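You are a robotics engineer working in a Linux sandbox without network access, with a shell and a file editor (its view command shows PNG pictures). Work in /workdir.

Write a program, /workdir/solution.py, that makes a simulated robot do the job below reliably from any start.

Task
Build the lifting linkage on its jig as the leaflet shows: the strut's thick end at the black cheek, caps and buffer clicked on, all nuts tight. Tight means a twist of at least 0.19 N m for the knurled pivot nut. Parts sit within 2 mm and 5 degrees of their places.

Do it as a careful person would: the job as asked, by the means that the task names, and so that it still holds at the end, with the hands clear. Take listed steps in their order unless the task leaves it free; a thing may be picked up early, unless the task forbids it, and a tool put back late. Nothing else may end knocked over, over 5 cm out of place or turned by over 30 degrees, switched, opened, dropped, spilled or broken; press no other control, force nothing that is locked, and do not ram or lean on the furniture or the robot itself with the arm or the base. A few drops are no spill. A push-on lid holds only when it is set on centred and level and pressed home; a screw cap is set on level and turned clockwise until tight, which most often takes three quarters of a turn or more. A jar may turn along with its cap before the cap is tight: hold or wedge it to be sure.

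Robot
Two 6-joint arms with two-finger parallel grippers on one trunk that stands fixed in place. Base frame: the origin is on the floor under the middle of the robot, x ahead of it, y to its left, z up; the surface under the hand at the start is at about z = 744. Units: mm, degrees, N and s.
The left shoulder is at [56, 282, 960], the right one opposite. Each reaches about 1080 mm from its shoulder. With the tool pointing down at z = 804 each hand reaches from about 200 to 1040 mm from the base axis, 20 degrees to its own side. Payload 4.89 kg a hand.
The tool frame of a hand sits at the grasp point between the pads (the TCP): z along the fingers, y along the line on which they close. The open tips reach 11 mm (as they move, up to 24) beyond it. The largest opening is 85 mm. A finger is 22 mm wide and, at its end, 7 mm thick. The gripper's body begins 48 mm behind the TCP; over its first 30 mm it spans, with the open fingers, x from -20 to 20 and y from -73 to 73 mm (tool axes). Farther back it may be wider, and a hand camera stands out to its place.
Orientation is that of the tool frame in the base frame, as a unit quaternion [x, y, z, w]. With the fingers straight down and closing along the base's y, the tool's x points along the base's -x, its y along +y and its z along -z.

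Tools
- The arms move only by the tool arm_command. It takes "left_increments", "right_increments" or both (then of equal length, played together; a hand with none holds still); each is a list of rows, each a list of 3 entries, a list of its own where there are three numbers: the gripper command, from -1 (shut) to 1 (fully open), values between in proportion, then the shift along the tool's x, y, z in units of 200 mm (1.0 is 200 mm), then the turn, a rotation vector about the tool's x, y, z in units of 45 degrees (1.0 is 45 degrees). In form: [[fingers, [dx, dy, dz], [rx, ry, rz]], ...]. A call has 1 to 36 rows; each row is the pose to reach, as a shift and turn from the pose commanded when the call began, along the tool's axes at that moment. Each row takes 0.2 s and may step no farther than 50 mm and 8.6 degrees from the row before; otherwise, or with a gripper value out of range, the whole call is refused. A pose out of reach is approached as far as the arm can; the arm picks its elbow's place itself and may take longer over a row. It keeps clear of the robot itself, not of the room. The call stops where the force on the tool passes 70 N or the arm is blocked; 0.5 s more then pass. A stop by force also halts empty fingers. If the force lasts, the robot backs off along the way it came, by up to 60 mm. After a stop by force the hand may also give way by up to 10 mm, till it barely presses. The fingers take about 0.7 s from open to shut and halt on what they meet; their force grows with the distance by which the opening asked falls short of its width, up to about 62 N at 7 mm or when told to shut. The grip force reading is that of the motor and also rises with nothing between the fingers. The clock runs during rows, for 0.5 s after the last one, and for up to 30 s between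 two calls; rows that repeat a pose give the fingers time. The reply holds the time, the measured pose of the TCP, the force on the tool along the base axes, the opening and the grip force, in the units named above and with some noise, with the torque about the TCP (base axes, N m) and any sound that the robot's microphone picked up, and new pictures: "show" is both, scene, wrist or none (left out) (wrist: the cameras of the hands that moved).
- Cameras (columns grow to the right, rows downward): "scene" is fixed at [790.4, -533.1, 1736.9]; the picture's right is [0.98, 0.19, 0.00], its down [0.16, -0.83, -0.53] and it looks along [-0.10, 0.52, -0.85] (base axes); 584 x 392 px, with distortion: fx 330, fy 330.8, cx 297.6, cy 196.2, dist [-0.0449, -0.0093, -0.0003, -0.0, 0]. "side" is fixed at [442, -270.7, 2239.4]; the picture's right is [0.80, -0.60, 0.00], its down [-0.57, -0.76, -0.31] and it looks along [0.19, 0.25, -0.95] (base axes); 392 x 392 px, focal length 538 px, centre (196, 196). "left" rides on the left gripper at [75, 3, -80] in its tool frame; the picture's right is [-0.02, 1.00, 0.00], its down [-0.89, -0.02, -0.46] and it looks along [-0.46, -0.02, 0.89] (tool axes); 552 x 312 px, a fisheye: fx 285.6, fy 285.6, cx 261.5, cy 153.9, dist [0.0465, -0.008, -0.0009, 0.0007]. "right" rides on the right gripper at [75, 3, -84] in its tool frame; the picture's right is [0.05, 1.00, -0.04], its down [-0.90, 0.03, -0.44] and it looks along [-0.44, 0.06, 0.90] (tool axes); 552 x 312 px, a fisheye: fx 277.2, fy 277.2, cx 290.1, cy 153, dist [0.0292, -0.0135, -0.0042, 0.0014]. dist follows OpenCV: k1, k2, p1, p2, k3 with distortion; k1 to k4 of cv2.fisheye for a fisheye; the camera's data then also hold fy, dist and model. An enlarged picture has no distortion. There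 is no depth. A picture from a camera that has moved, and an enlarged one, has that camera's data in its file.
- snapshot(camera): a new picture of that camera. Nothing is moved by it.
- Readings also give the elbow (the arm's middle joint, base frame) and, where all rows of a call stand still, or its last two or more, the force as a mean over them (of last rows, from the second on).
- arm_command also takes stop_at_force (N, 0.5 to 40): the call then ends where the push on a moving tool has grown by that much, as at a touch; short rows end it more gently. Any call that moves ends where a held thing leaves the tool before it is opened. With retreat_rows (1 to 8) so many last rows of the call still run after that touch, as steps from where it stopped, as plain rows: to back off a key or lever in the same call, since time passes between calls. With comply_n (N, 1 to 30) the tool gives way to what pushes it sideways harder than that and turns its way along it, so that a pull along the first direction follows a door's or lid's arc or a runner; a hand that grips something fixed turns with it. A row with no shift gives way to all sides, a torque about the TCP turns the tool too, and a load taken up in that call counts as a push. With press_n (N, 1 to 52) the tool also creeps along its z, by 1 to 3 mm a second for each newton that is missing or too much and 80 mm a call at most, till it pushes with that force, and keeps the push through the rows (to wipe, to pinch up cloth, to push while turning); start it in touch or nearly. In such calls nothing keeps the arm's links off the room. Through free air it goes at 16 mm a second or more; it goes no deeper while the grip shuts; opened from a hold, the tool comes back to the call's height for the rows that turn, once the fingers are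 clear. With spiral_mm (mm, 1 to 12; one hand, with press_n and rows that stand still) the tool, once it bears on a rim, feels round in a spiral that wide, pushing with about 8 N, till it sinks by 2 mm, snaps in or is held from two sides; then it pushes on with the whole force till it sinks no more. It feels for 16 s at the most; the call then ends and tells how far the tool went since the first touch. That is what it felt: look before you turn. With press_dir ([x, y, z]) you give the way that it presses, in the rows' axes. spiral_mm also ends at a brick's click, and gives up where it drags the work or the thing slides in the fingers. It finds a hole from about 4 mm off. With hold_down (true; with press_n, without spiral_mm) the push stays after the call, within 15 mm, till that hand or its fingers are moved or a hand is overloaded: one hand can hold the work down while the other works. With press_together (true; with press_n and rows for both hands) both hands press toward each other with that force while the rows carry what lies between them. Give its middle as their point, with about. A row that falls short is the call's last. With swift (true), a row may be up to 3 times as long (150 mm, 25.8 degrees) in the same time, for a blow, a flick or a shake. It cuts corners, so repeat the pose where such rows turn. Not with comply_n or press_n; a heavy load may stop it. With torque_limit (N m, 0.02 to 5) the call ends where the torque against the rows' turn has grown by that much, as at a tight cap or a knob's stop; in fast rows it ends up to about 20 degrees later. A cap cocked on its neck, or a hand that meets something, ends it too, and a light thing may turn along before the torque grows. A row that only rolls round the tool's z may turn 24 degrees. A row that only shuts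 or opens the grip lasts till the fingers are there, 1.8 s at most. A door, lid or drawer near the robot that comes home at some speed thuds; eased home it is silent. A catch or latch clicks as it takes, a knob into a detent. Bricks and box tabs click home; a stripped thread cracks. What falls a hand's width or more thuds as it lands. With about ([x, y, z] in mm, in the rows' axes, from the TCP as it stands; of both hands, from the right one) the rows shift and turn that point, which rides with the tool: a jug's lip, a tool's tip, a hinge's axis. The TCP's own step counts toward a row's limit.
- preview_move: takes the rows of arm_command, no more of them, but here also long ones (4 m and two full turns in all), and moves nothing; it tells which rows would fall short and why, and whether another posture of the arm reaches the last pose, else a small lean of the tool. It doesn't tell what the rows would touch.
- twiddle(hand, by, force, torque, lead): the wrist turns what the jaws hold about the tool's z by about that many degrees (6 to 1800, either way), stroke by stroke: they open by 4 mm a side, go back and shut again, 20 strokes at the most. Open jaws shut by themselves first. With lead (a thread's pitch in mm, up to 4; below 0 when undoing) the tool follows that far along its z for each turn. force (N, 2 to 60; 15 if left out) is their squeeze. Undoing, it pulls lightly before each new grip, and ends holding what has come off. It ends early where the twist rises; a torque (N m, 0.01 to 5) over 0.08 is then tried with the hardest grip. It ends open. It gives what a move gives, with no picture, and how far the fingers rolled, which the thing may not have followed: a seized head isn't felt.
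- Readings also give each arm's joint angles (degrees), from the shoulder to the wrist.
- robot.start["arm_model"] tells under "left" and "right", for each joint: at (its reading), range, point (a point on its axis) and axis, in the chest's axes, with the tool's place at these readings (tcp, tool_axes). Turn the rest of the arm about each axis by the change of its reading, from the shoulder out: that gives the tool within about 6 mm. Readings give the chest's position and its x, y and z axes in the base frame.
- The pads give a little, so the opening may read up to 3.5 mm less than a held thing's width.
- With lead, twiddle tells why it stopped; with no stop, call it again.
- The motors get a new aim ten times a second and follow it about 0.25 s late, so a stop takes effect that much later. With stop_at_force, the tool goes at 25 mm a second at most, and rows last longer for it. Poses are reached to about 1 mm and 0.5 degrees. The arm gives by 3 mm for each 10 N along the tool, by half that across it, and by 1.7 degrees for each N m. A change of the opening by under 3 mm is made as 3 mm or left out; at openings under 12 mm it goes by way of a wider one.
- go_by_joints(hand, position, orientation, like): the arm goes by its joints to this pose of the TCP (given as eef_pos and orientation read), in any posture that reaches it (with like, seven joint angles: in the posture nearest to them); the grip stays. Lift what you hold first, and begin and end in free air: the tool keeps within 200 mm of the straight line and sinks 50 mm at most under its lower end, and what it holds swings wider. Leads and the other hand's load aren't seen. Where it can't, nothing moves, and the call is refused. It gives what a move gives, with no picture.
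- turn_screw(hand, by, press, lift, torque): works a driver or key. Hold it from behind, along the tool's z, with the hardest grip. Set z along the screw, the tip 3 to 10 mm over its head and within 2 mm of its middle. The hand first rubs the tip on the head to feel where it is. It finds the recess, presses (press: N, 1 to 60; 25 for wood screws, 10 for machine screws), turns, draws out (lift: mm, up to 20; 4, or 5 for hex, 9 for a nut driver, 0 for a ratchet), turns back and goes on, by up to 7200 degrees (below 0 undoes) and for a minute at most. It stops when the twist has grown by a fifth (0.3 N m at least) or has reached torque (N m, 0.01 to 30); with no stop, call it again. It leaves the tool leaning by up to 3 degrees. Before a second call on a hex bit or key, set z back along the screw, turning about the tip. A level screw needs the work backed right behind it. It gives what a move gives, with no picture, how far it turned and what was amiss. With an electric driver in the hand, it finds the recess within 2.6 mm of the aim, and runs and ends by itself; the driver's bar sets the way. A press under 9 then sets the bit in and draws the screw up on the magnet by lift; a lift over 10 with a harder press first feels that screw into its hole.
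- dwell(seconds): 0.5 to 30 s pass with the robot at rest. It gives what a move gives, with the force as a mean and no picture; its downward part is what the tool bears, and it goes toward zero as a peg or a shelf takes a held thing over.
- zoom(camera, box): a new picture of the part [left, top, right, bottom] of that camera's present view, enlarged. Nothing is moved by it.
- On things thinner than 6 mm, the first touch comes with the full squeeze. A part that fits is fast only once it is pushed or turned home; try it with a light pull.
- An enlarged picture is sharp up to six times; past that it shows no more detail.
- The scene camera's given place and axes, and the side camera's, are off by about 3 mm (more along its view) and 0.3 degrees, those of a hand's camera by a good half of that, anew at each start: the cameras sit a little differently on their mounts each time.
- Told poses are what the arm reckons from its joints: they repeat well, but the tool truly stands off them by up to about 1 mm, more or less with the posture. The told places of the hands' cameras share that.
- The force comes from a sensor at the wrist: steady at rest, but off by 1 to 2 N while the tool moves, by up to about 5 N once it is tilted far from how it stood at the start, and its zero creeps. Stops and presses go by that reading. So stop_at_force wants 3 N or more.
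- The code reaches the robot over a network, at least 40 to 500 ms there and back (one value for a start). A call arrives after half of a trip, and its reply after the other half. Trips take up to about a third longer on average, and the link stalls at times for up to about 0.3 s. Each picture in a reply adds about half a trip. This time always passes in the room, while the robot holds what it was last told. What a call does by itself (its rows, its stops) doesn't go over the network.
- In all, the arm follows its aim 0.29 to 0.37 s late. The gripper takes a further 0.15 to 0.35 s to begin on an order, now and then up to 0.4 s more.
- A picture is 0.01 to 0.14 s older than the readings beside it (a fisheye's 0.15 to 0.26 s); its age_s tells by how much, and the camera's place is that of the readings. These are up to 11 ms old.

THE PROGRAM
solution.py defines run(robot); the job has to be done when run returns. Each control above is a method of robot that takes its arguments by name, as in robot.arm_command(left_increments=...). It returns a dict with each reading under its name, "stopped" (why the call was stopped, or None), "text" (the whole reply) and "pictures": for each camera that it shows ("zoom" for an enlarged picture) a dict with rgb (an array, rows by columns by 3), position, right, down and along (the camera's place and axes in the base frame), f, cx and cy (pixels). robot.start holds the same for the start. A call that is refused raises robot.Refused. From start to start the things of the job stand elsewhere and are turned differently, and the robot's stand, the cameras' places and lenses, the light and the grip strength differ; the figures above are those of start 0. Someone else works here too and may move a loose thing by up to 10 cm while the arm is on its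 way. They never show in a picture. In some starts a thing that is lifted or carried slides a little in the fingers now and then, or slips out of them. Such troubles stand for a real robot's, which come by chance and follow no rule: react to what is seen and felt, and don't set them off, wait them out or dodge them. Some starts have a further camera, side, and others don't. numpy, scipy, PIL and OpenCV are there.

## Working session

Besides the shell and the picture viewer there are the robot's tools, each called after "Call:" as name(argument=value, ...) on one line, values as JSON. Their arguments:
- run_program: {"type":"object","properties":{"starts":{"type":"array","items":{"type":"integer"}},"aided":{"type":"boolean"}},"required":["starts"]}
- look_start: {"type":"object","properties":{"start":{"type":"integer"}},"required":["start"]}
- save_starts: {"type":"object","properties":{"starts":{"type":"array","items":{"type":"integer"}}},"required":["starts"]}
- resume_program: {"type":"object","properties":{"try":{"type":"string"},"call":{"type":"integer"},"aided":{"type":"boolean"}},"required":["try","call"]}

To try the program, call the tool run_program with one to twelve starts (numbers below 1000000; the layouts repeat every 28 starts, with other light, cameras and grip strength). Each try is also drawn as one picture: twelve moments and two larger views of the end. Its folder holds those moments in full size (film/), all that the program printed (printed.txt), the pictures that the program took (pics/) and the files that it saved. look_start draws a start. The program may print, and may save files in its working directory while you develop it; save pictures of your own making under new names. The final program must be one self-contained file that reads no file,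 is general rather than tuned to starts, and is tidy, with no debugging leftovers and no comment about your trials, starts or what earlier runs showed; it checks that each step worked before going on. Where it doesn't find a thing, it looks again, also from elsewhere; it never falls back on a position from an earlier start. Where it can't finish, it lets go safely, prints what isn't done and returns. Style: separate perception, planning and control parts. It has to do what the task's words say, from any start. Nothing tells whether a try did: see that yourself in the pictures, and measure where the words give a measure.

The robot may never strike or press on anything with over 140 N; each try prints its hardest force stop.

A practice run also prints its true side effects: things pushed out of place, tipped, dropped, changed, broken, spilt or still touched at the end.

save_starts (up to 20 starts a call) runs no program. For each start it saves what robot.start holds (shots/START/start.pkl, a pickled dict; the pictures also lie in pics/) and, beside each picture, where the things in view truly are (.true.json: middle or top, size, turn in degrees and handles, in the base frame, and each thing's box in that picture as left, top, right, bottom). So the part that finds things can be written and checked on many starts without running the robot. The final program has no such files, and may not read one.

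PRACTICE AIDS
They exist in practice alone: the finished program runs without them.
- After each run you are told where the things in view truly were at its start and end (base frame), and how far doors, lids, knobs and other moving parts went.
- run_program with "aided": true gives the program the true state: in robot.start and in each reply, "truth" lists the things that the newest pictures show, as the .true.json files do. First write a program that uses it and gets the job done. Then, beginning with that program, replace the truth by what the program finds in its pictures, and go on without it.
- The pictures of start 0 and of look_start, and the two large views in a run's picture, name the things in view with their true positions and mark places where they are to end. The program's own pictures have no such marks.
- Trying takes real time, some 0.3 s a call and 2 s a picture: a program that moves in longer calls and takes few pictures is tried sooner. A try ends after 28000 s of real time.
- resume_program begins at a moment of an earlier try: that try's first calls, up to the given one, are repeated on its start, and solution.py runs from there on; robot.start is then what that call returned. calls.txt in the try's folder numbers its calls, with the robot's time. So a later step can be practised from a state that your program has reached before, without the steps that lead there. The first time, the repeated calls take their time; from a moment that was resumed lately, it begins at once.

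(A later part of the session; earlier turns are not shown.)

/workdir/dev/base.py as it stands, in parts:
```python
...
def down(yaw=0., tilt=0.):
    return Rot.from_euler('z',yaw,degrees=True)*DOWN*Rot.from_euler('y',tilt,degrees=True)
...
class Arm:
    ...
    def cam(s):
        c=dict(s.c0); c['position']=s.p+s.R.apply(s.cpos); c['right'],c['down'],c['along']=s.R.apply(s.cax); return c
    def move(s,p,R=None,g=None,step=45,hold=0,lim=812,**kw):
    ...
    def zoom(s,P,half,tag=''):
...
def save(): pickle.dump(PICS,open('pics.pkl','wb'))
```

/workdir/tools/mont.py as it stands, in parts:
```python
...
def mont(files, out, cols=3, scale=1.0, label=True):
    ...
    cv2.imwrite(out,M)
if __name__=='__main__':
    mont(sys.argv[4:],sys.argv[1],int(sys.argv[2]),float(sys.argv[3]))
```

View /workdir/view/a.png

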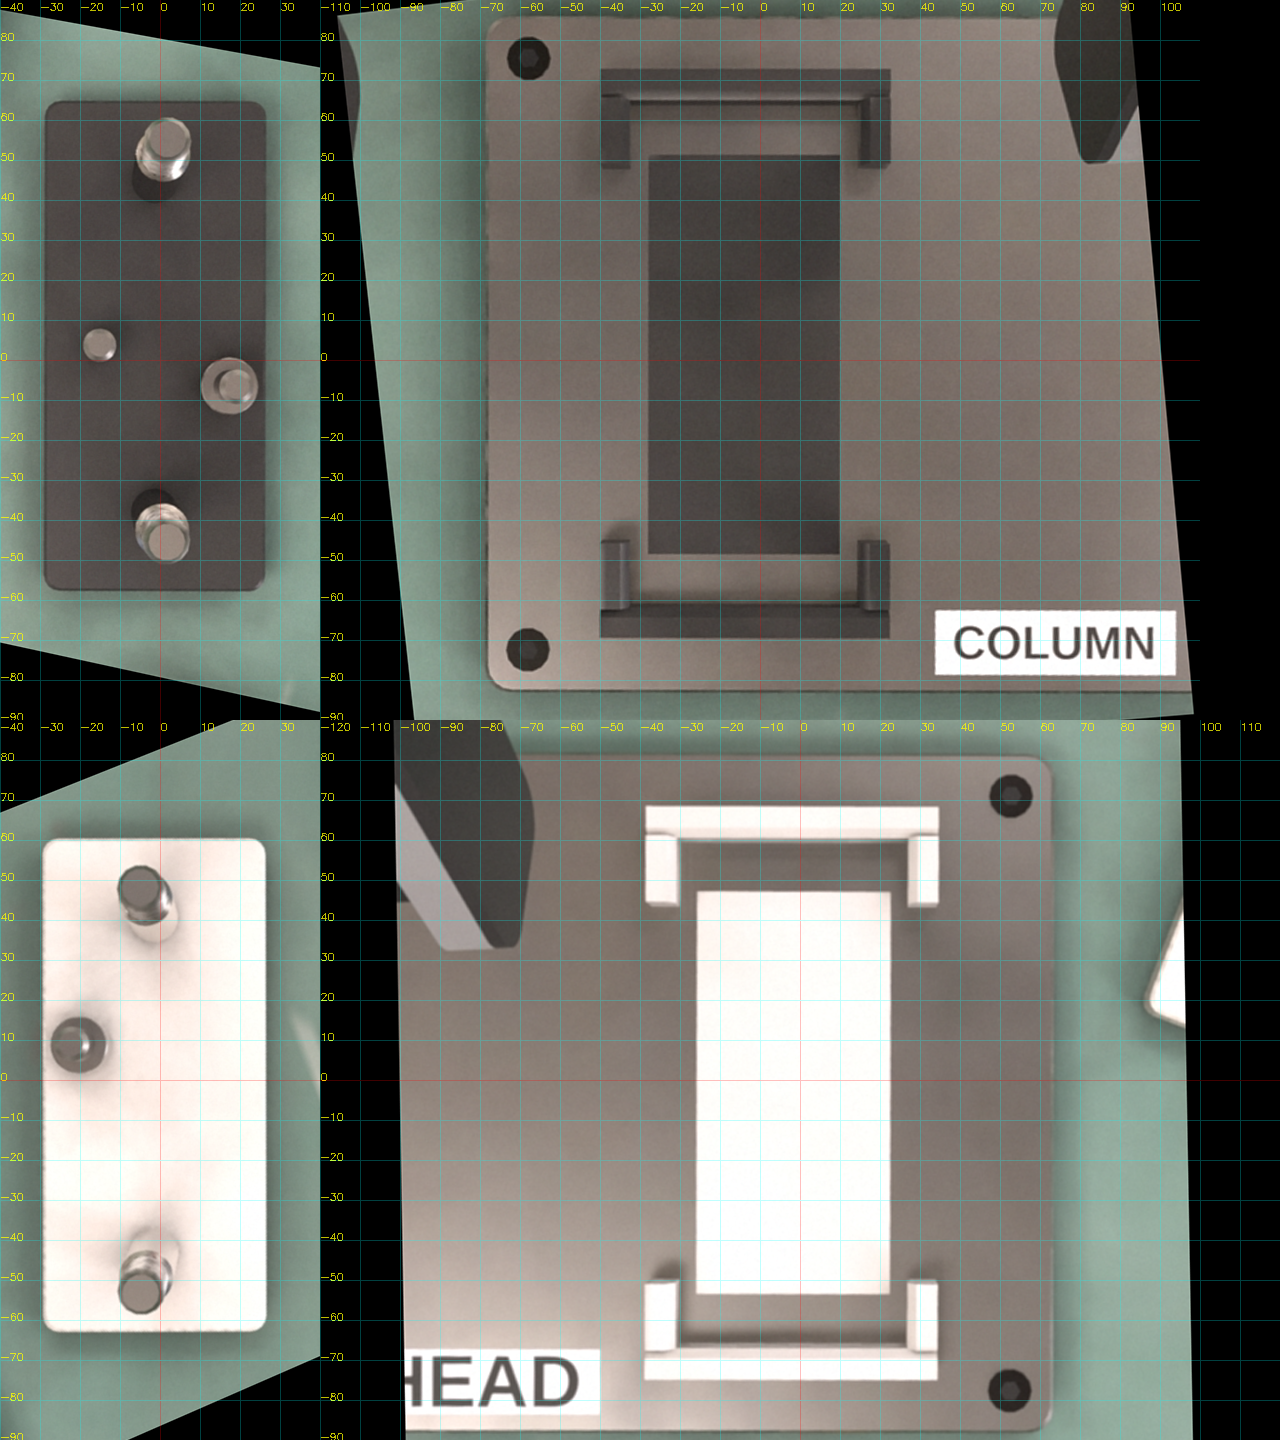

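```bash
cd /workdir; cat > dev/vis0.py <<'EOF'
import numpy as np, cv2
from scipy.spatial.transform import Rotation as Rot
def pose(p=(0,0,0), rot=(0,0,0)):
    T=np.eye(4); T[:3,:3]=Rot.from_rotvec(np.radians(np.array(rot,float))).as_matrix(); T[:3,3]=p; return T
def apply(T,P): return np.asarray(P,float)@T[:3,:3].T+T[:3,3]
def circle(r,z,c=(0,0),n=None):
    n=n or int(max(24,r*4))
    a=np.arange(n)*2*np.pi/n
    return np.c_[c[0]+r*np.cos(a),c[1]+r*np.sin(a),np.full(n,z),-np.sin(a),np.cos(a),np.zeros(n)]
def line(a,b,n):
    a=np.array(a,float);b=np.array(b,float); t=(np.arange(n)+.5)/n
    return np.c_[a+t[:,None]*(b-a),np.tile((b-a)/np.linalg.norm(b-a),(n,1))]
def rect(w,h,z,c=(0,0),cut=1,n=(16,30)):
    x,y=c;w/=2;h/=2
    return np.vstack([line((x-w+cut,y+s*h,z),(x+w-cut,y+s*h,z),n[0]) for s in (-1,1)]+[line((x+s*w,y-h+cut,z),(x+s*w,y+h-cut,z),n[1]) for s in (-1,1)])
class View:
    def __init__(s,p):
        s.rgb=p['rgb']; s.told=np.eye(4); s.told[:3,:3]=Rot.from_matrix(np.c_[p['right'],p['down'],p['along']]).as_matrix(); s.told[:3,3]=p['position']
        s.f=p['f']; s.c=np.array([p['cx']-.5,p['cy']-.5]); s.T=s.told; s.p=p
        im=cv2.GaussianBlur(s.rgb.astype(np.float32),(0,0),1.0)
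        s.gx=cv2.Sobel(im,-1,1,0)/8; s.gy=cv2.Sobel(im,-1,0,1)/8
    def project(s,P,T=None,k=1):
        T=s.T if T is None else T
        Q=(P-T[:3,3])@T[:3,:3]
        return Q[...,:2]/Q[...,2:]*s.f*k+s.c
    def strength(s,uv,n):
        m=uv.astype(np.float32)
        gx=cv2.remap(s.gx,m,None,cv2.INTER_LINEAR); gy=cv2.remap(s.gy,m,None,cv2.INTER_LINEAR)
        nx=n[:,0,None,None]; ny=n[:,1,None,None]
        return np.sqrt(np.maximum(((gx*nx+gy*ny)**2).mean(-1)-2*((gx*ny-gy*nx)**2).mean(-1),0))
def normals(uv,uv2):
    t=uv2-uv; t/=np.linalg.norm(t,axis=1,keepdims=True)+1e-12
    return np.c_[-t[:,1],t[:,0]]
def match(v,uv,n,sig):
    R=int(np.ceil(2.5*sig))+1; o=np.arange(-R,R+1.)
    S=v.strength(uv[:,None]+o[None,:,None]*n[:,None],n)
    a,b,c=S[:,:-2],S[:,1:-1],S[:,2:]
    pk=(b>=a)&(b>c)
    off=o[1:-1]+np.where(pk,.5*(a-c)/np.minimum(a-2*b+c,-1e-6),0)
    w=pk*b**2/(b**2+9)*np.exp(-.5*(off/sig)**2)
    k=w.argmax(1); i=np.arange(len(k))
    return off[i,k],w[i,k]
def fit(views,proj,x0,prior,sigs):
    x=np.array(x0,float); prior=np.array(prior,float)
    for sig in sigs:
        A=np.diag(1/prior**2); b=(x0-x)/prior**2; sc=[]
        for i,v in enumerate(views):
            uv,uv2=proj(x,i); n=normals(uv,uv2); d,w=match(v,uv,n,sig)
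            J=np.stack([((proj(x+1e-3*e,i)[0]-uv)*n).sum(1)/1e-3 for e in np.eye(len(x))],1)
            A+=J.T@(J*w[:,None])/sig**2; b+=J.T@(w*d)/sig**2; sc.append(w.mean())
        x=x+np.linalg.solve(A,b)
    return x,np.round(sc,2)
def overlay(v,uv,s=1):
    im=cv2.resize(v.rgb[...,::-1],None,fx=s,fy=s,interpolation=cv2.INTER_CUBIC)
    for u in uv:
        if np.all(np.abs(u)<1e4): cv2.circle(im,tuple(np.round(((u+.5)*s-.5)*16).astype(int)),12,(255,0,255),-1,cv2.LINE_AA,4)
    return im
EOF
cat > dev/meas1.py <<'EOF'
import sys,pickle; sys.path.insert(0,'/workdir/tools'); sys.path.insert(0,'/workdir/dev')
from vis0 import *; from mont import mont
np.set_printoptions(suppress=True,precision=2,linewidth=170)
P=pickle.load(open('/workdir/runs/006_start2/pics.pkl','rb'))
V=[View(p) for t,p in P if t[0]=='j']
names='pw ph px sx sy sr sz lx ly lw lh lz W H ez'.split()
s0=[48,100,140,195,74,5.3,.3,63,-72,60,16,0,410,170,-1]
def model(s):
    pw,ph,px,sx,sy,sr,sz,lx,ly,lw,lh,lz,W,H,ez=s
    return np.vstack([rect(pw,ph,0,(k*px,0),n=(30,60)) for k in (-1,1)]+[circle(sr,sz,(a*sx,b*sy),36) for a in (-1,1) for b in (-1,1)]+[rect(lw,lh,lz,(k*lx,ly),n=(30,10)) for k in (-1,1)])
def proj(x,i):
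    v=V[i]; M=model(x[16:31]); T=pose(x[:3],(0,0,x[3])); h=x[4:10] if v.p['hand']=='left' else x[10:16]
    C=v.told@pose(h[:3],h[3:])
    if len(x)>31: C=pose(x[31+3*i:34+3*i])@C
    return v.project(apply(T,M[:,:3]),C),v.project(apply(T,M[:,:3]+.1*M[:,3:]),C)
x0=np.r_[722,19.5,752,-92.7,np.zeros(12),s0]
pr=np.r_[10,10,10,2,[2,2,2,.2,.2,.2]*2,np.full(15,.001)]
x,sc=fit(V,proj,x0,pr,[12,12,10,8,8,6,6,4,4,3,3,2,2]); print(x,sc)
pr[16:]=1
x,sc=fit(V,proj,np.r_[x,np.zeros(3*len(V))],np.r_[pr,np.full(3*len(V),.03)],[3,2,2,1,1]); print(x[:16],dict(zip(names,np.round(x[16:31],2).tolist())),x[31:].reshape(-1,3).T,sc,sep='\n')
np.save('/workdir/dev/he2.npy',x[:16])
mont([overlay(V[i],proj(x,i)[0]) for i in (0,1,2,6,9,11)],'/workdir/view/a.png',3,1)
EOF
time python3 dev/meas1.py
```

```text
[720.69  17.08 754.02 -92.67  -2.76  -1.69  -2.92   0.18   0.17  -0.04   0.13  -0.54  -0.83  -0.16  -0.38  -0.28  48.   100.   140.   195.    74.     5.3    0.3   63.
 -72.    60.    16.     0.   410.   170.    -1.  ] [0.42 0.37 0.49 0.36 0.38 0.38 0.27 0.38 0.36 0.41 0.29 0.36 0.38 0.38 0.47]
[720.74  17.05 753.99 -92.68  -2.41  -1.85  -1.87   0.15   0.09  -0.09  -0.21  -0.12  -0.22  -0.06  -0.29  -0.16]
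{'pw': 48.0, 'ph': 99.86, 'px': 139.99, 'sx': 193.86, 'sy': 73.83, 'sr': 5.36, 'sz': 0.2, 'lx': 62.09, 'ly': -71.86, 'lw': 60.11, 'lh': 16.09, 'lz': 0.12, 'W': 410.0, 'H': 170.0, 'ez': -1.0}
[[ 0.06  0.07 -0.1   0.01 -0.04  0.02 -0.06 -0.12 -0.02  0.01  0.06  0.07  0.01  0.03  0.02]
 [-0.05  0.06  0.03 -0.02 -0.08  0.06 -0.05  0.05 -0.02 -0.   -0.05  0.04  0.05 -0.02 -0.02]
 [-0.01  0.08 -0.08 -0.01 -0.02  0.1  -0.06 -0.01 -0.02  0.01  0.05 -0.04 -0.02  0.01  0.02]]
[0.47 0.4  0.51 0.4  0.41 0.4  0.28 0.4  0.4  0.45 0.32 0.37 0.41 0.42 0.48]
real	0m6.016s
user	0m8.612s
sys	0m0.156s
```

View /workdir/view/a.png

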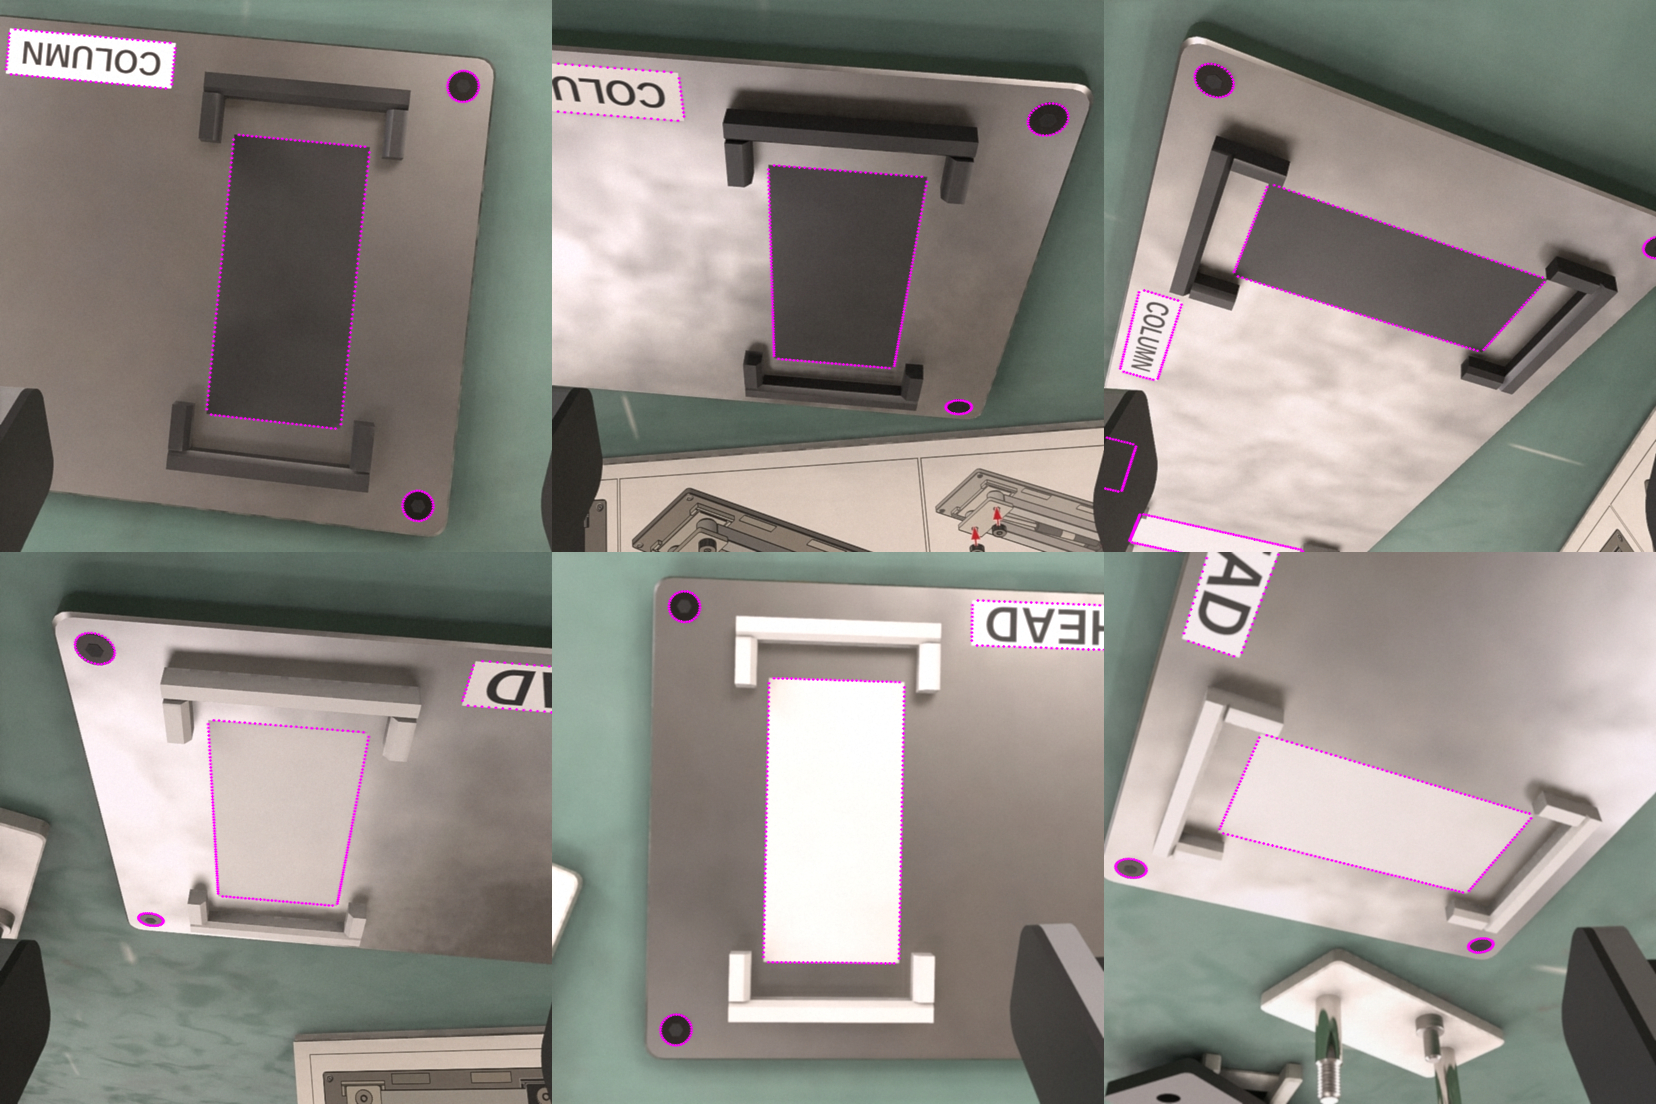

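```bash
cd /workdir; cat > dev/meas2.py <<'EOF'
import sys,pickle; sys.path.insert(0,'/workdir/tools'); sys.path.insert(0,'/workdir/dev')
from vis0 import *; from mont import mont
from scipy.ndimage import maximum_filter
np.set_printoptions(suppress=True,precision=2,linewidth=170)
P=pickle.load(open('/workdir/runs/006_start2/pics.pkl','rb'))
he=np.load('/workdir/dev/he2.npy')
def views(tag):
    V=[View(p) for t,p in P if t==tag]
    for v in V:
        h=he[4:10] if v.p['hand']=='left' else he[10:16]; v.T=v.told@pose(h[:3],h[3:])
    return V
Z=743.6
def locate(V,model,s0,c,yaw=0,sp=.5):
    def proj(x,i):
        v=V[i]; M=model(x[3:3+len(s0)]); T=pose([x[0],x[1],Z],(0,0,x[2])); k=3+len(s0)+3*i
        C=pose(x[k:k+3])@v.T
        return v.project(apply(T,M[:,:3]),C),v.project(apply(T,M[:,:3]+.1*M[:,3:]),C)
    best=None
    for dx,dy in ((0,0),(1.5,0),(-1.5,0),(0,1.5),(0,-1.5)):
        x,sc=fit(V,proj,np.r_[c[0]+dx,c[1]+dy,yaw,s0,np.zeros(3*len(V))],np.r_[5,5,1,np.full(len(s0),sp),np.full(3*len(V),.04)],[8,8,6,4,4,3,2,2,1,1])
        if best is None or sc.sum()>best[1].sum(): best=x,sc
        if sc.mean()>.6: break
    x,sc=best
    for i,v in enumerate(V): k=3+len(s0)+3*i; v.T=pose(x[k:k+3])@v.T
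    print('   fit',x[:3+len(s0)],sc,'shift',np.abs(x[3+len(s0):]).max().round(2))
    return pose([x[0],x[1],Z],(0,0,x[2]))
ims=[]
def rz(V,c,rmax,zmax,name):
    rs=np.arange(1,rmax,.1); zs=np.arange(-1,zmax,.1); M=np.zeros((len(zs),len(rs))); C=circle(1,0,n=48)
    for v in V:
        for j,r in enumerate(rs):
            Q=C[:,None,:3]*r+np.c_[0*zs,0*zs,zs][None]+c
            n=normals(v.project(Q[:,len(zs)//2]),v.project(Q[:,len(zs)//2]+.1*C[:,3:]))
            S=v.strength(v.project(Q),n); M[:,j]+=(S/(S+8)).mean(0)/len(V)
    pk=np.argwhere((M==maximum_filter(M,7))&(M>.22)); pk=sorted(pk,key=lambda p:-M[p[0],p[1]])[:9]
    print(name,' '.join('r%.1f z%.1f(%.2f)'%(rs[j],zs[i],M[i,j]) for i,j in pk))
    im=cv2.applyColorMap(np.uint8(np.clip(M[::-1]*400,0,255)),cv2.COLORMAP_INFERNO); cv2.putText(im,name,(0,12),0,.4,(255,255,255)); ims.append(im)
if __name__=='__main__':
    V=views('nut'); T=locate(V,lambda s:circle(s[0],s[1]),[5.2,12],(669,461)); rz(V,T[:3,3],17,15,'nut')
    V=views('cap'); T=locate(V,lambda s:np.vstack([circle(s[0],s[1]),circle(s[2],s[3])]),[7,10,8,9],(583,393),sp=.1); rz(V,T[:3,3],12,15,'cap')
    V=views('buf'); T=locate(V,lambda s:np.vstack([circle(s[0],s[1]),circle(s[2],s[3])]),[8,20,10,18],(572,-134),sp=.3); rz(V,T[:3,3],14,28,'buf')
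    V=views('bush'); T=locate(V,lambda s:np.vstack([circle(s[0],s[1]),circle(s[2],s[3])]),[7.3,26,14,2.5],(467,59),sp=.2); rz(V,T[:3,3],17,30,'bush')
    E=[]
    for t,c in (('bar1',(546,343.5)),('bar2',(522,64.5))):
        V=views(t); T=locate(V,lambda s:np.vstack([circle(s[0],s[1]),circle(s[2],s[1])]),[11,22,16],c,sp=.2); rz(V,T[:3,3],19,25,t); E.append(T[:3,3])
    print(np.linalg.norm(E[0]-E[1])); E=[]
    for t,c in (('s1',(496,-14)),('s2',(492,-258.5))):
        V=views(t); T=locate(V,lambda s:np.vstack([circle(s[0],s[1]),circle(s[2],s[1])]),[5,24,8.5],c,sp=.3); rz(V,T[:3,3],13,30,t); E.append(T[:3,3])
    print(np.linalg.norm(E[0]-E[1]))
    V=views('ohead'); T=locate(V,lambda s:np.vstack([circle(s[0],s[1],(0,s[2])),circle(s[0],s[1],(0,-s[2])),rect(s[3],s[4],s[5],cut=6)]),[5.5,20,42,56,124,20],(781,429),-25); rz(V,apply(T,[0,42,0]),10,25,'ohead')
    V=views('pcol'); T=locate(V,lambda s:np.vstack([circle(s[0],s[1],(0,s[2])),circle(s[0],s[1],(0,-s[2])),rect(s[3],s[4],s[5],cut=6),circle(s[6],s[7],s[8:10]),circle(s[10],s[11],s[12:14])]),[3.8,56,42,55.5,123.5,8,7,15,18,-10,4,17,-13,0],(700,305),-76)
    for n,c in (('pin',[0,42,0]),('stud',[18,-10,0]),('peg',[-14,0,0])): rz(V,apply(T,c),10,60 if n=='pin' else 38,n)
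    V=views('phead'); T=locate(V,lambda s:np.vstack([circle(s[0],s[1],(0,s[2])),circle(s[0],s[1],(0,-s[2])),rect(s[3],s[4],s[5],cut=6),circle(s[6],s[7],s[8:10])]),[3.8,56,42,55.5,123.5,8,7,15,-18,10],(777,-263),-114)
    for n,c in (('pin',[0,42,0]),('stud',[-18,10,0])): rz(V,apply(T,c),10,60 if n=='pin' else 38,n)
    H=max(i.shape[0] for i in ims)
    cv2.imwrite('/workdir/view/a.png',np.hstack([np.pad(i,((H-i.shape[0],0),(0,4),(0,0))) for i in ims]))
EOF
time python3 dev/meas2.py
```

```text
   fit [668.81 461.07  -0.     5.3   12.32] [0.98 0.96 0.99 0.96] shift 0.04
nut r5.3 z12.3(0.80) r13.3 z12.4(0.25) r14.0 z12.3(0.25)
   fit [583.23 392.68   0.     6.83   9.85   7.8    8.71] [0.77 0.71 0.65 0.64] shift 0.06
cap r7.8 z8.7(0.64) r8.0 z7.7(0.49) r8.0 z6.9(0.45) r6.8 z9.8(0.44) r7.8 z0.6(0.36) r8.0 z3.1(0.26) r6.9 z6.5(0.24)
   fit [ 574.18 -132.53    0.      7.47   19.82    9.49   17.81] [0.73 0.76 0.79 0.77] shift 0.05
buf r9.5 z17.9(0.63) r7.5 z19.8(0.39) r9.5 z0.4(0.35) r9.8 z9.7(0.33)
   fit [467.56  58.58   0.     6.88  25.89  13.92   2.83] [0.81 0.68 0.63 0.62] shift 0.18
bush r6.9 z25.9(0.73) r6.1 z24.1(0.53) r8.3 z25.9(0.49) r9.5 z23.9(0.49) r13.9 z2.8(0.47) r7.0 z23.3(0.42) r13.5 z3.5(0.39) r14.1 z1.1(0.36) r8.7 z22.2(0.28)Traceback (most recent call last):
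  File "/workdir/dev/meas2.py", line 45, in <module>
    V=views(t); T=locate(V,lambda s:np.vstack([circle(s[0],s[1]),circle(s[2],s[1])]),[11,22,16],c,sp=.2); rz(V,T[:3,3],19,25,t); E.append(T[:3,3])
                  ~~~~~~^^^^^^^^^^^^^^^^^^^^^^^^^^^^^^^^^^^^^^^^^^^^^^^^^^^^^^^^^^^^^^^^^^^^^^^^^^^^^^^^
  File "/workdir/dev/meas2.py", line 20, in locate
    x,sc=fit(V,proj,np.r_[c[0]+dx,c[1]+dy,yaw,s0,np.zeros(3*len(V))],np.r_[5,5,1,np.full(len(s0),sp),np.full(3*len(V),.04)],[8,8,6,4,4,3,2,2,1,1])
         ~~~^^^^^^^^^^^^^^^^^^^^^^^^^^^^^^^^^^^^^^^^^^^^^^^^^^^^^^^^^^^^^^^^^^^^^^^^^^^^^^^^^^^^^^^^^^^^^^^^^^^^^^^^^^^^^^^^^^^^^^^^^^^^^^^^^^^^^^
  File "/workdir/dev/vis0.py", line 49, in fit
    J=np.stack([((proj(x+1e-3*e,i)[0]-uv)*n).sum(1)/1e-3 for e in np.eye(len(x))],1)
                  ~~~~~~~~~~~~~~~~~~~^~~
ValueError: operands could not be broadcast together with shapes (105,2) (104,2) 

real	0m2.857s
user	0m2.972s
sys	0m0.068s
```

View /workdir/view/a.png

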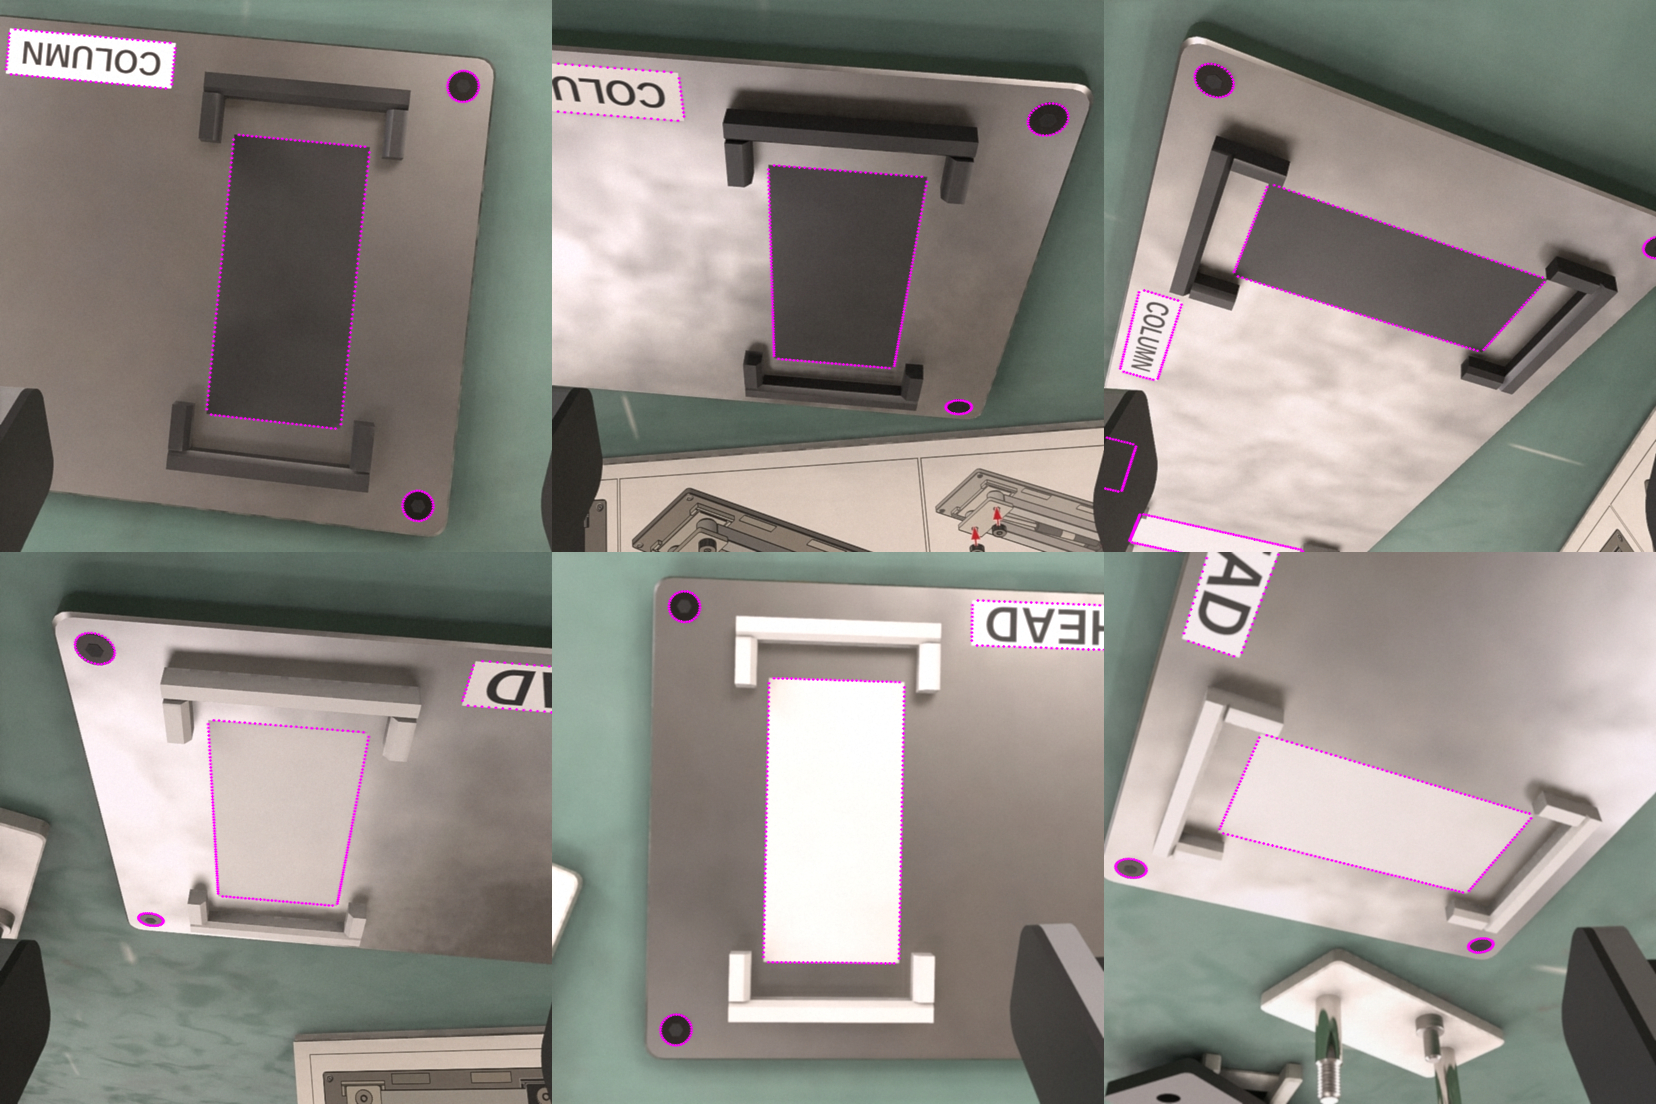

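```bash
cd /workdir; sed -i 's/n=n or int(max(24,r\*4))/n=n or 40/' dev/vis0.py; python3 dev/meas2.py | tail -n +9
```

```text
   fit [546.77 343.03   0.     9.87  21.44  16.34] [0.67 0.44 0.7  0.78] shift 0.09
bar1 r9.9 z21.3(0.76) r10.9 z22.3(0.52) r16.3 z21.7(0.45) r15.9 z22.3(0.39) r9.7 z24.4(0.31) r10.0 z17.9(0.28) r10.1 z16.9(0.27) r9.8 z1.7(0.26) r11.1 z18.8(0.24)
   fit [522.07  64.06   0.     9.88  21.43  16.43] [0.68 0.41 0.67 0.73] shift 0.09
bar2 r9.9 z21.1(0.77) r16.4 z21.6(0.52) r10.9 z22.2(0.49) r9.8 z24.3(0.32) r10.0 z17.4(0.27) r10.1 z16.3(0.25)
280.06713777412443
   fit [495.98 -14.15  -0.     4.4   23.59   8.98] [0.81 0.69 0.73 0.76] shift 0.08
s1 r2.0 z21.3(0.71) r4.4 z23.5(0.66) r9.0 z23.6(0.55) r5.0 z24.3(0.49) r8.4 z24.1(0.46) r2.2 z19.4(0.41) r3.7 z25.0(0.38) r4.3 z25.7(0.37) r3.0 z19.9(0.36)
   fit [ 491.5  -258.84   -0.      4.38   23.69    8.95] [0.77 0.71 0.85 0.72] shift 0.06
s2 r2.0 z21.5(0.73) r4.4 z23.6(0.69) r8.9 z23.7(0.61) r5.0 z24.4(0.50) r2.3 z19.7(0.43) r2.2 z19.3(0.43) r4.3 z25.9(0.41) r9.1 z17.0(0.39) r3.0 z20.1(0.38)
244.72700310685414
   fit [780.87 428.79 -25.18   6.33  19.26  41.95  56.1  124.02  19.25] [0.98 0.97 0.97 0.92] shift 0.07
ohead r6.3 z19.2(0.83) r6.1 z11.7(0.37)
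   fit [700.63 305.1  -76.09   3.71  56.71  41.96  56.03 124.04   7.37   6.99  14.7   18.03  -9.98   3.99  15.82 -13.97  -0.05] [0.85 0.62 0.8  0.73 0.71 0.71] shift 0.13
pin r3.6 z56.7(0.52) r6.0 z39.8(0.47) r4.6 z55.9(0.45) r6.1 z8.2(0.29) r5.3 z52.8(0.25) r2.9 z37.5(0.25) r5.1 z51.3(0.25) r5.3 z51.9(0.24) r4.0 z51.9(0.24)
stud r7.0 z14.7(0.58) r4.0 z28.5(0.56) r2.7 z29.9(0.43) r4.1 z15.5(0.32) r1.5 z26.3(0.25) r6.8 z7.9(0.24) r2.7 z10.4(0.24) r7.3 z8.8(0.24) r2.6 z11.2(0.24)
peg r4.0 z15.8(0.71) r2.7 z17.3(0.44) r4.1 z8.2(0.35) r4.2 z11.3(0.29) r4.2 z10.9(0.29) r1.6 z13.5(0.26) r2.5 z9.6(0.22)
   fit [ 776.77 -262.8  -113.74    3.7    56.67   41.88   55.99  123.72    7.51    6.83   15.35  -18.07    9.94] [0.87 0.76 0.8  0.78 0.76 0.6 ] shift 0.08
pin r3.6 z56.6(0.53) r4.6 z56.0(0.44) r6.1 z40.0(0.36) r5.1 z53.2(0.28) r5.0 z51.6(0.27) r5.2 z52.3(0.27) r5.2 z50.8(0.26) r6.0 z37.2(0.24) r7.2 z8.2(0.23)
stud r6.8 z15.5(0.46) r6.7 z14.6(0.45) r4.1 z28.5(0.42) r7.3 z8.6(0.38) r2.6 z29.8(0.37) r1.0 z0.5(0.26) r1.6 z25.9(0.24) r1.2 z26.0(0.24) r4.2 z24.2(0.23)
```

```bash
cd /workdir
cat dev/base.py > solution.py; cat >> solution.py <<'EOF'
def run(robot):
    try:
        go(robot)
    finally:
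        save()
def go(robot):
    L=Arm(robot,'left'); R=Arm(robot,'right')
    R.move([480,-560,1090],down())
    for A,s in ((L,1),(R,-1)):
        for x,y,t in ((480,600,18),(480,360,18),(480,120,18),(700,120,8),(700,360,8),(700,600,8)):
            Q=down(0,t); p=np.array([x,s*y,1190])-Q.apply(A.cpos)
            A.move(p,Q,hold=2)
            c=A.cam(); A.zoom(c['position']+c['along']*c['f'],156,'survey')
        A.move([420,s*560,1090],down())
EOF
```

```text
(no output)
```

Call:
run_program(starts=[5,8,11,28])

```text
start 5: the program ran to its end; ended at 37 s after 27 calls; force stops 0; side effects: none; picture: runs/007_start5/film.png
truly, at the start (base frame, mm): pinned column cheek middle [793.0, 235.0, 771.0], turned 105.0 degrees; outer column cheek middle [793.0, 383.0, 759.0], turned -31.0 degrees; flanged bush middle [610.0, -35.0, 755.0], turned -100.0 degrees; flanged bush middle [624.0, -104.0, 755.0], turned -74.0 degrees; pinned head cheek middle [816.0, -289.0, 771.0], turned -76.0 degrees; outer head cheek middle [673.0, -422.0, 759.0], turned -51.0 degrees; flanged bush middle [691.0, -259.0, 755.0], turned -102.0 degrees; flanged bush middle [559.0, -441.0, 755.0], turned -95.0 degrees; gas strut middle [516.0, -264.0, 752.0], turned -84.0 degrees; linkage bar middle [555.0, 118.0, 754.0], turned -105.0 degrees; linkage bar middle [644.0, 183.0, 754.0], turned -110.0 degrees; eye cap middle [604.0, -236.0, 747.0], turned -163.0 degrees; knurled pivot nut middle [640.0, -322.0, 749.0], turned -115.0 degrees; knurled pivot nut middle [618.0, 335.0, 749.0], turned -26.0 degrees; eye cap middle [537.0, 310.0, 747.0], turned 88.0 degrees; knurled pivot nut middle [575.0, -550.0, 749.0], turned -85.0 degrees
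truly, at the end (base frame, mm): pinned column cheek middle [793.0, 235.0, 771.0], turned 105.0 degrees; outer column cheek middle [793.0, 383.0, 759.0], turned -31.0 degrees; flanged bush middle [610.0, -35.0, 755.0], turned -100.0 degrees; flanged bush middle [624.0, -104.0, 755.0], turned -74.0 degrees; pinned head cheek middle [816.0, -289.0, 771.0], turned -76.0 degrees; outer head cheek middle [673.0, -422.0, 759.0], turned -51.0 degrees; flanged bush middle [691.0, -259.0, 755.0], turned -102.0 degrees; flanged bush middle [559.0, -441.0, 755.0], turned -95.0 degrees; gas strut middle [516.0, -264.0, 752.0], turned -84.0 degrees; linkage bar middle [555.0, 118.0, 754.0], turned -105.0 degrees; linkage bar middle [644.0, 183.0, 754.0], turned -110.0 degrees; eye cap middle [604.0, -236.0, 747.0], turned -163.0 degrees; knurled pivot nut middle [640.0, -322.0, 749.0], turned -115.0 degrees; knurled pivot nut middle [618.0, 335.0, 749.0], turned -26.0 degrees; eye cap middle [537.0, 310.0, 747.0], turned 88.0 degrees; knurled pivot nut middle [575.0, -550.0, 749.0], turned -85.0 degrees

start 8: the program ran to its end; ended at 37 s after 27 calls; force stops 0; side effects: none; picture: runs/007_start8/film.png
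truly, at the start (base frame, mm): pinned column cheek middle [830.0, 144.0, 759.0], turned -74.0 degrees; outer column cheek middle [758.0, -541.0, 748.0], turned -135.0 degrees; flanged bush middle [629.0, -526.0, 744.0], turned -21.0 degrees; flanged bush middle [693.0, -375.0, 744.0], turned -112.0 degrees; pinned head cheek middle [907.0, -383.0, 759.0], turned 50.0 degrees; outer head cheek middle [864.0, 225.0, 748.0], turned -10.0 degrees; flanged bush middle [657.0, -136.0, 744.0], turned 167.0 degrees; flanged bush middle [611.0, -400.0, 744.0], turned 76.0 degrees; gas strut middle [599.0, -222.0, 748.0], turned -32.0 degrees; linkage bar middle [590.0, 53.0, 742.0], turned -102.0 degrees; linkage bar middle [675.0, 72.0, 742.0], turned -95.0 degrees; eye cap middle [517.0, -471.0, 736.0], turned 44.0 degrees; knurled pivot nut middle [638.0, 293.0, 737.0], turned -146.0 degrees; knurled pivot nut middle [807.0, 358.0, 737.0], turned -60.0 degrees; eye cap middle [746.0, -377.0, 736.0], turned 19.0 degrees; knurled pivot nut middle [591.0, -327.0, 737.0], turned -111.0 degrees
truly, at the end (base frame, mm): pinned column cheek middle [830.0, 144.0, 759.0], turned -74.0 degrees; outer column cheek middle [758.0, -541.0, 748.0], turned -135.0 degrees; flanged bush middle [629.0, -526.0, 744.0], turned -21.0 degrees; flanged bush middle [693.0, -375.0, 744.0], turned -112.0 degrees; pinned head cheek middle [907.0, -383.0, 759.0], turned 50.0 degrees; outer head cheek middle [864.0, 225.0, 748.0], turned -10.0 degrees; flanged bush middle [657.0, -136.0, 744.0], turned 167.0 degrees; flanged bush middle [611.0, -400.0, 744.0], turned 76.0 degrees; gas strut middle [599.0, -222.0, 748.0], turned -32.0 degrees; linkage bar middle [590.0, 53.0, 742.0], turned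 -102.0 degrees; linkage bar middle [675.0, 72.0, 742.0], turned -95.0 degrees; eye cap middle [517.0, -471.0, 736.0], turned 44.0 degrees; knurled pivot nut middle [638.0, 293.0, 737.0], turned -146.0 degrees; knurled pivot nut middle [807.0, 358.0, 737.0], turned -60.0 degrees; eye cap middle [746.0, -377.0, 736.0], turned 19.0 degrees; knurled pivot nut middle [591.0, -327.0, 737.0], turned -111.0 degrees

start 11: the program ran to its end; ended at 38 s after 27 calls; force stops 0; side effects: none; picture: runs/007_start11/film.png
truly, at the start (base frame, mm): pinned column cheek middle [699.0, 359.0, 772.0], turned -65.0 degrees; outer column cheek middle [713.0, 477.0, 759.0], turned -68.0 degrees; flanged bush middle [842.0, -290.0, 756.0], turned 46.0 degrees; flanged bush middle [984.0, -70.0, 756.0], turned 64.0 degrees; pinned head cheek middle [834.0, -182.0, 772.0], turned -80.0 degrees; outer head cheek middle [936.0, -262.0, 759.0], turned 75.0 degrees; flanged bush middle [562.0, 43.0, 756.0], turned -66.0 degrees; flanged bush middle [682.0, -312.0, 756.0], turned -177.0 degrees; gas strut middle [603.0, -131.0, 763.0], turned -74.0 degrees; linkage bar middle [548.0, 292.0, 754.0], turned 99.0 degrees; linkage bar middle [666.0, 105.0, 754.0], turned -67.0 degrees; eye cap middle [840.0, -342.0, 748.0], turned 45.0 degrees; knurled pivot nut middle [617.0, 602.0, 749.0], turned 14.0 degrees; knurled pivot nut middle [689.0, -87.0, 749.0], turned -174.0 degrees; eye cap middle [747.0, -133.0, 748.0], turned 13.0 degrees; knurled pivot nut middle [756.0, -302.0, 749.0], turned -112.0 degrees
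truly, at the end (base frame, mm): pinned column cheek middle [699.0, 359.0, 772.0], turned -65.0 degrees; outer column cheek middle [713.0, 477.0, 759.0], turned -68.0 degrees; flanged bush middle [842.0, -290.0, 756.0], turned 46.0 degrees; flanged bush middle [984.0, -70.0, 756.0], turned 64.0 degrees; pinned head cheek middle [834.0, -182.0, 772.0], turned -80.0 degrees; outer head cheek middle [936.0, -262.0, 759.0], turned 75.0 degrees; flanged bush middle [562.0, 43.0, 756.0], turned -66.0 degrees; flanged bush middle [682.0, -312.0, 756.0], turned -177.0 degrees; gas strut middle [603.0, -131.0, 763.0], turned -74.0 degrees; linkage bar middle [548.0, 292.0, 754.0], turned 99.0 degrees; linkage bar middle [666.0, 105.0, 754.0], turned -67.0 degrees; eye cap middle [840.0, -342.0, 748.0], turned 45.0 degrees; knurled pivot nut middle [617.0, 602.0, 749.0], turned 14.0 degrees; knurled pivot nut middle [689.0, -87.0, 749.0], turned -174.0 degrees; eye cap middle [747.0, -133.0, 748.0], turned 13.0 degrees; knurled pivot nut middle [756.0, -302.0, 749.0], turned -112.0 degrees

start 28: the program ran to its end; ended at 42 s after 27 calls; force stops 0; side effects: none; picture: runs/007_start28/film.png
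truly, at the start (base frame, mm): pinned column cheek middle [965.0, -79.0, 773.0], turned -68.0 degrees; outer column cheek middle [770.0, 573.0, 761.0], turned -110.0 degrees; flanged bush middle [800.0, -298.0, 757.0], turned -162.0 degrees; flanged bush middle [509.0, 207.0, 757.0], turned 39.0 degrees; pinned head cheek middle [765.0, 397.0, 773.0], turned -106.0 degrees; outer head cheek middle [867.0, -256.0, 761.0], turned -124.0 degrees; flanged bush middle [812.0, -110.0, 757.0], turned 148.0 degrees; flanged bush middle [638.0, -281.0, 757.0], turned 179.0 degrees; gas strut middle [633.0, -73.0, 764.0], turned -75.0 degrees; linkage bar middle [548.0, 291.0, 755.0], turned -70.0 degrees; linkage bar middle [647.0, 260.0, 755.0], turned -73.0 degrees; eye cap middle [541.0, 578.0, 749.0], turned 20.0 degrees; knurled pivot nut middle [690.0, 500.0, 750.0], turned 56.0 degrees; knurled pivot nut middle [684.0, -72.0, 750.0], turned 57.0 degrees; eye cap middle [830.0, -170.0, 749.0], turned -177.0 degrees; knurled pivot nut middle [700.0, -332.0, 750.0], turned 117.0 degrees
truly, at the end (base frame, mm): pinned column cheek middle [965.0, -79.0, 773.0], turned -68.0 degrees; outer column cheek middle [770.0, 573.0, 761.0], turned -110.0 degrees; flanged bush middle [800.0, -298.0, 757.0], turned -162.0 degrees; flanged bush middle [509.0, 207.0, 757.0], turned 39.0 degrees; pinned head cheek middle [765.0, 397.0, 773.0], turned -106.0 degrees; outer head cheek middle [867.0, -256.0, 761.0], turned -124.0 degrees; flanged bush middle [812.0, -110.0, 757.0], turned 148.0 degrees; flanged bush middle [638.0, -281.0, 757.0], turned 179.0 degrees; gas strut middle [633.0, -73.0, 764.0], turned -75.0 degrees; linkage bar middle [548.0, 291.0, 755.0], turned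 -70.0 degrees; linkage bar middle [647.0, 260.0, 755.0], turned -73.0 degrees; eye cap middle [541.0, 578.0, 749.0], turned 20.0 degrees; knurled pivot nut middle [690.0, 500.0, 750.0], turned 56.0 degrees; knurled pivot nut middle [684.0, -72.0, 750.0], turned 57.0 degrees; eye cap middle [830.0, -170.0, 749.0], turned -177.0 degrees; knurled pivot nut middle [700.0, -332.0, 750.0], turned 117.0 degrees
```

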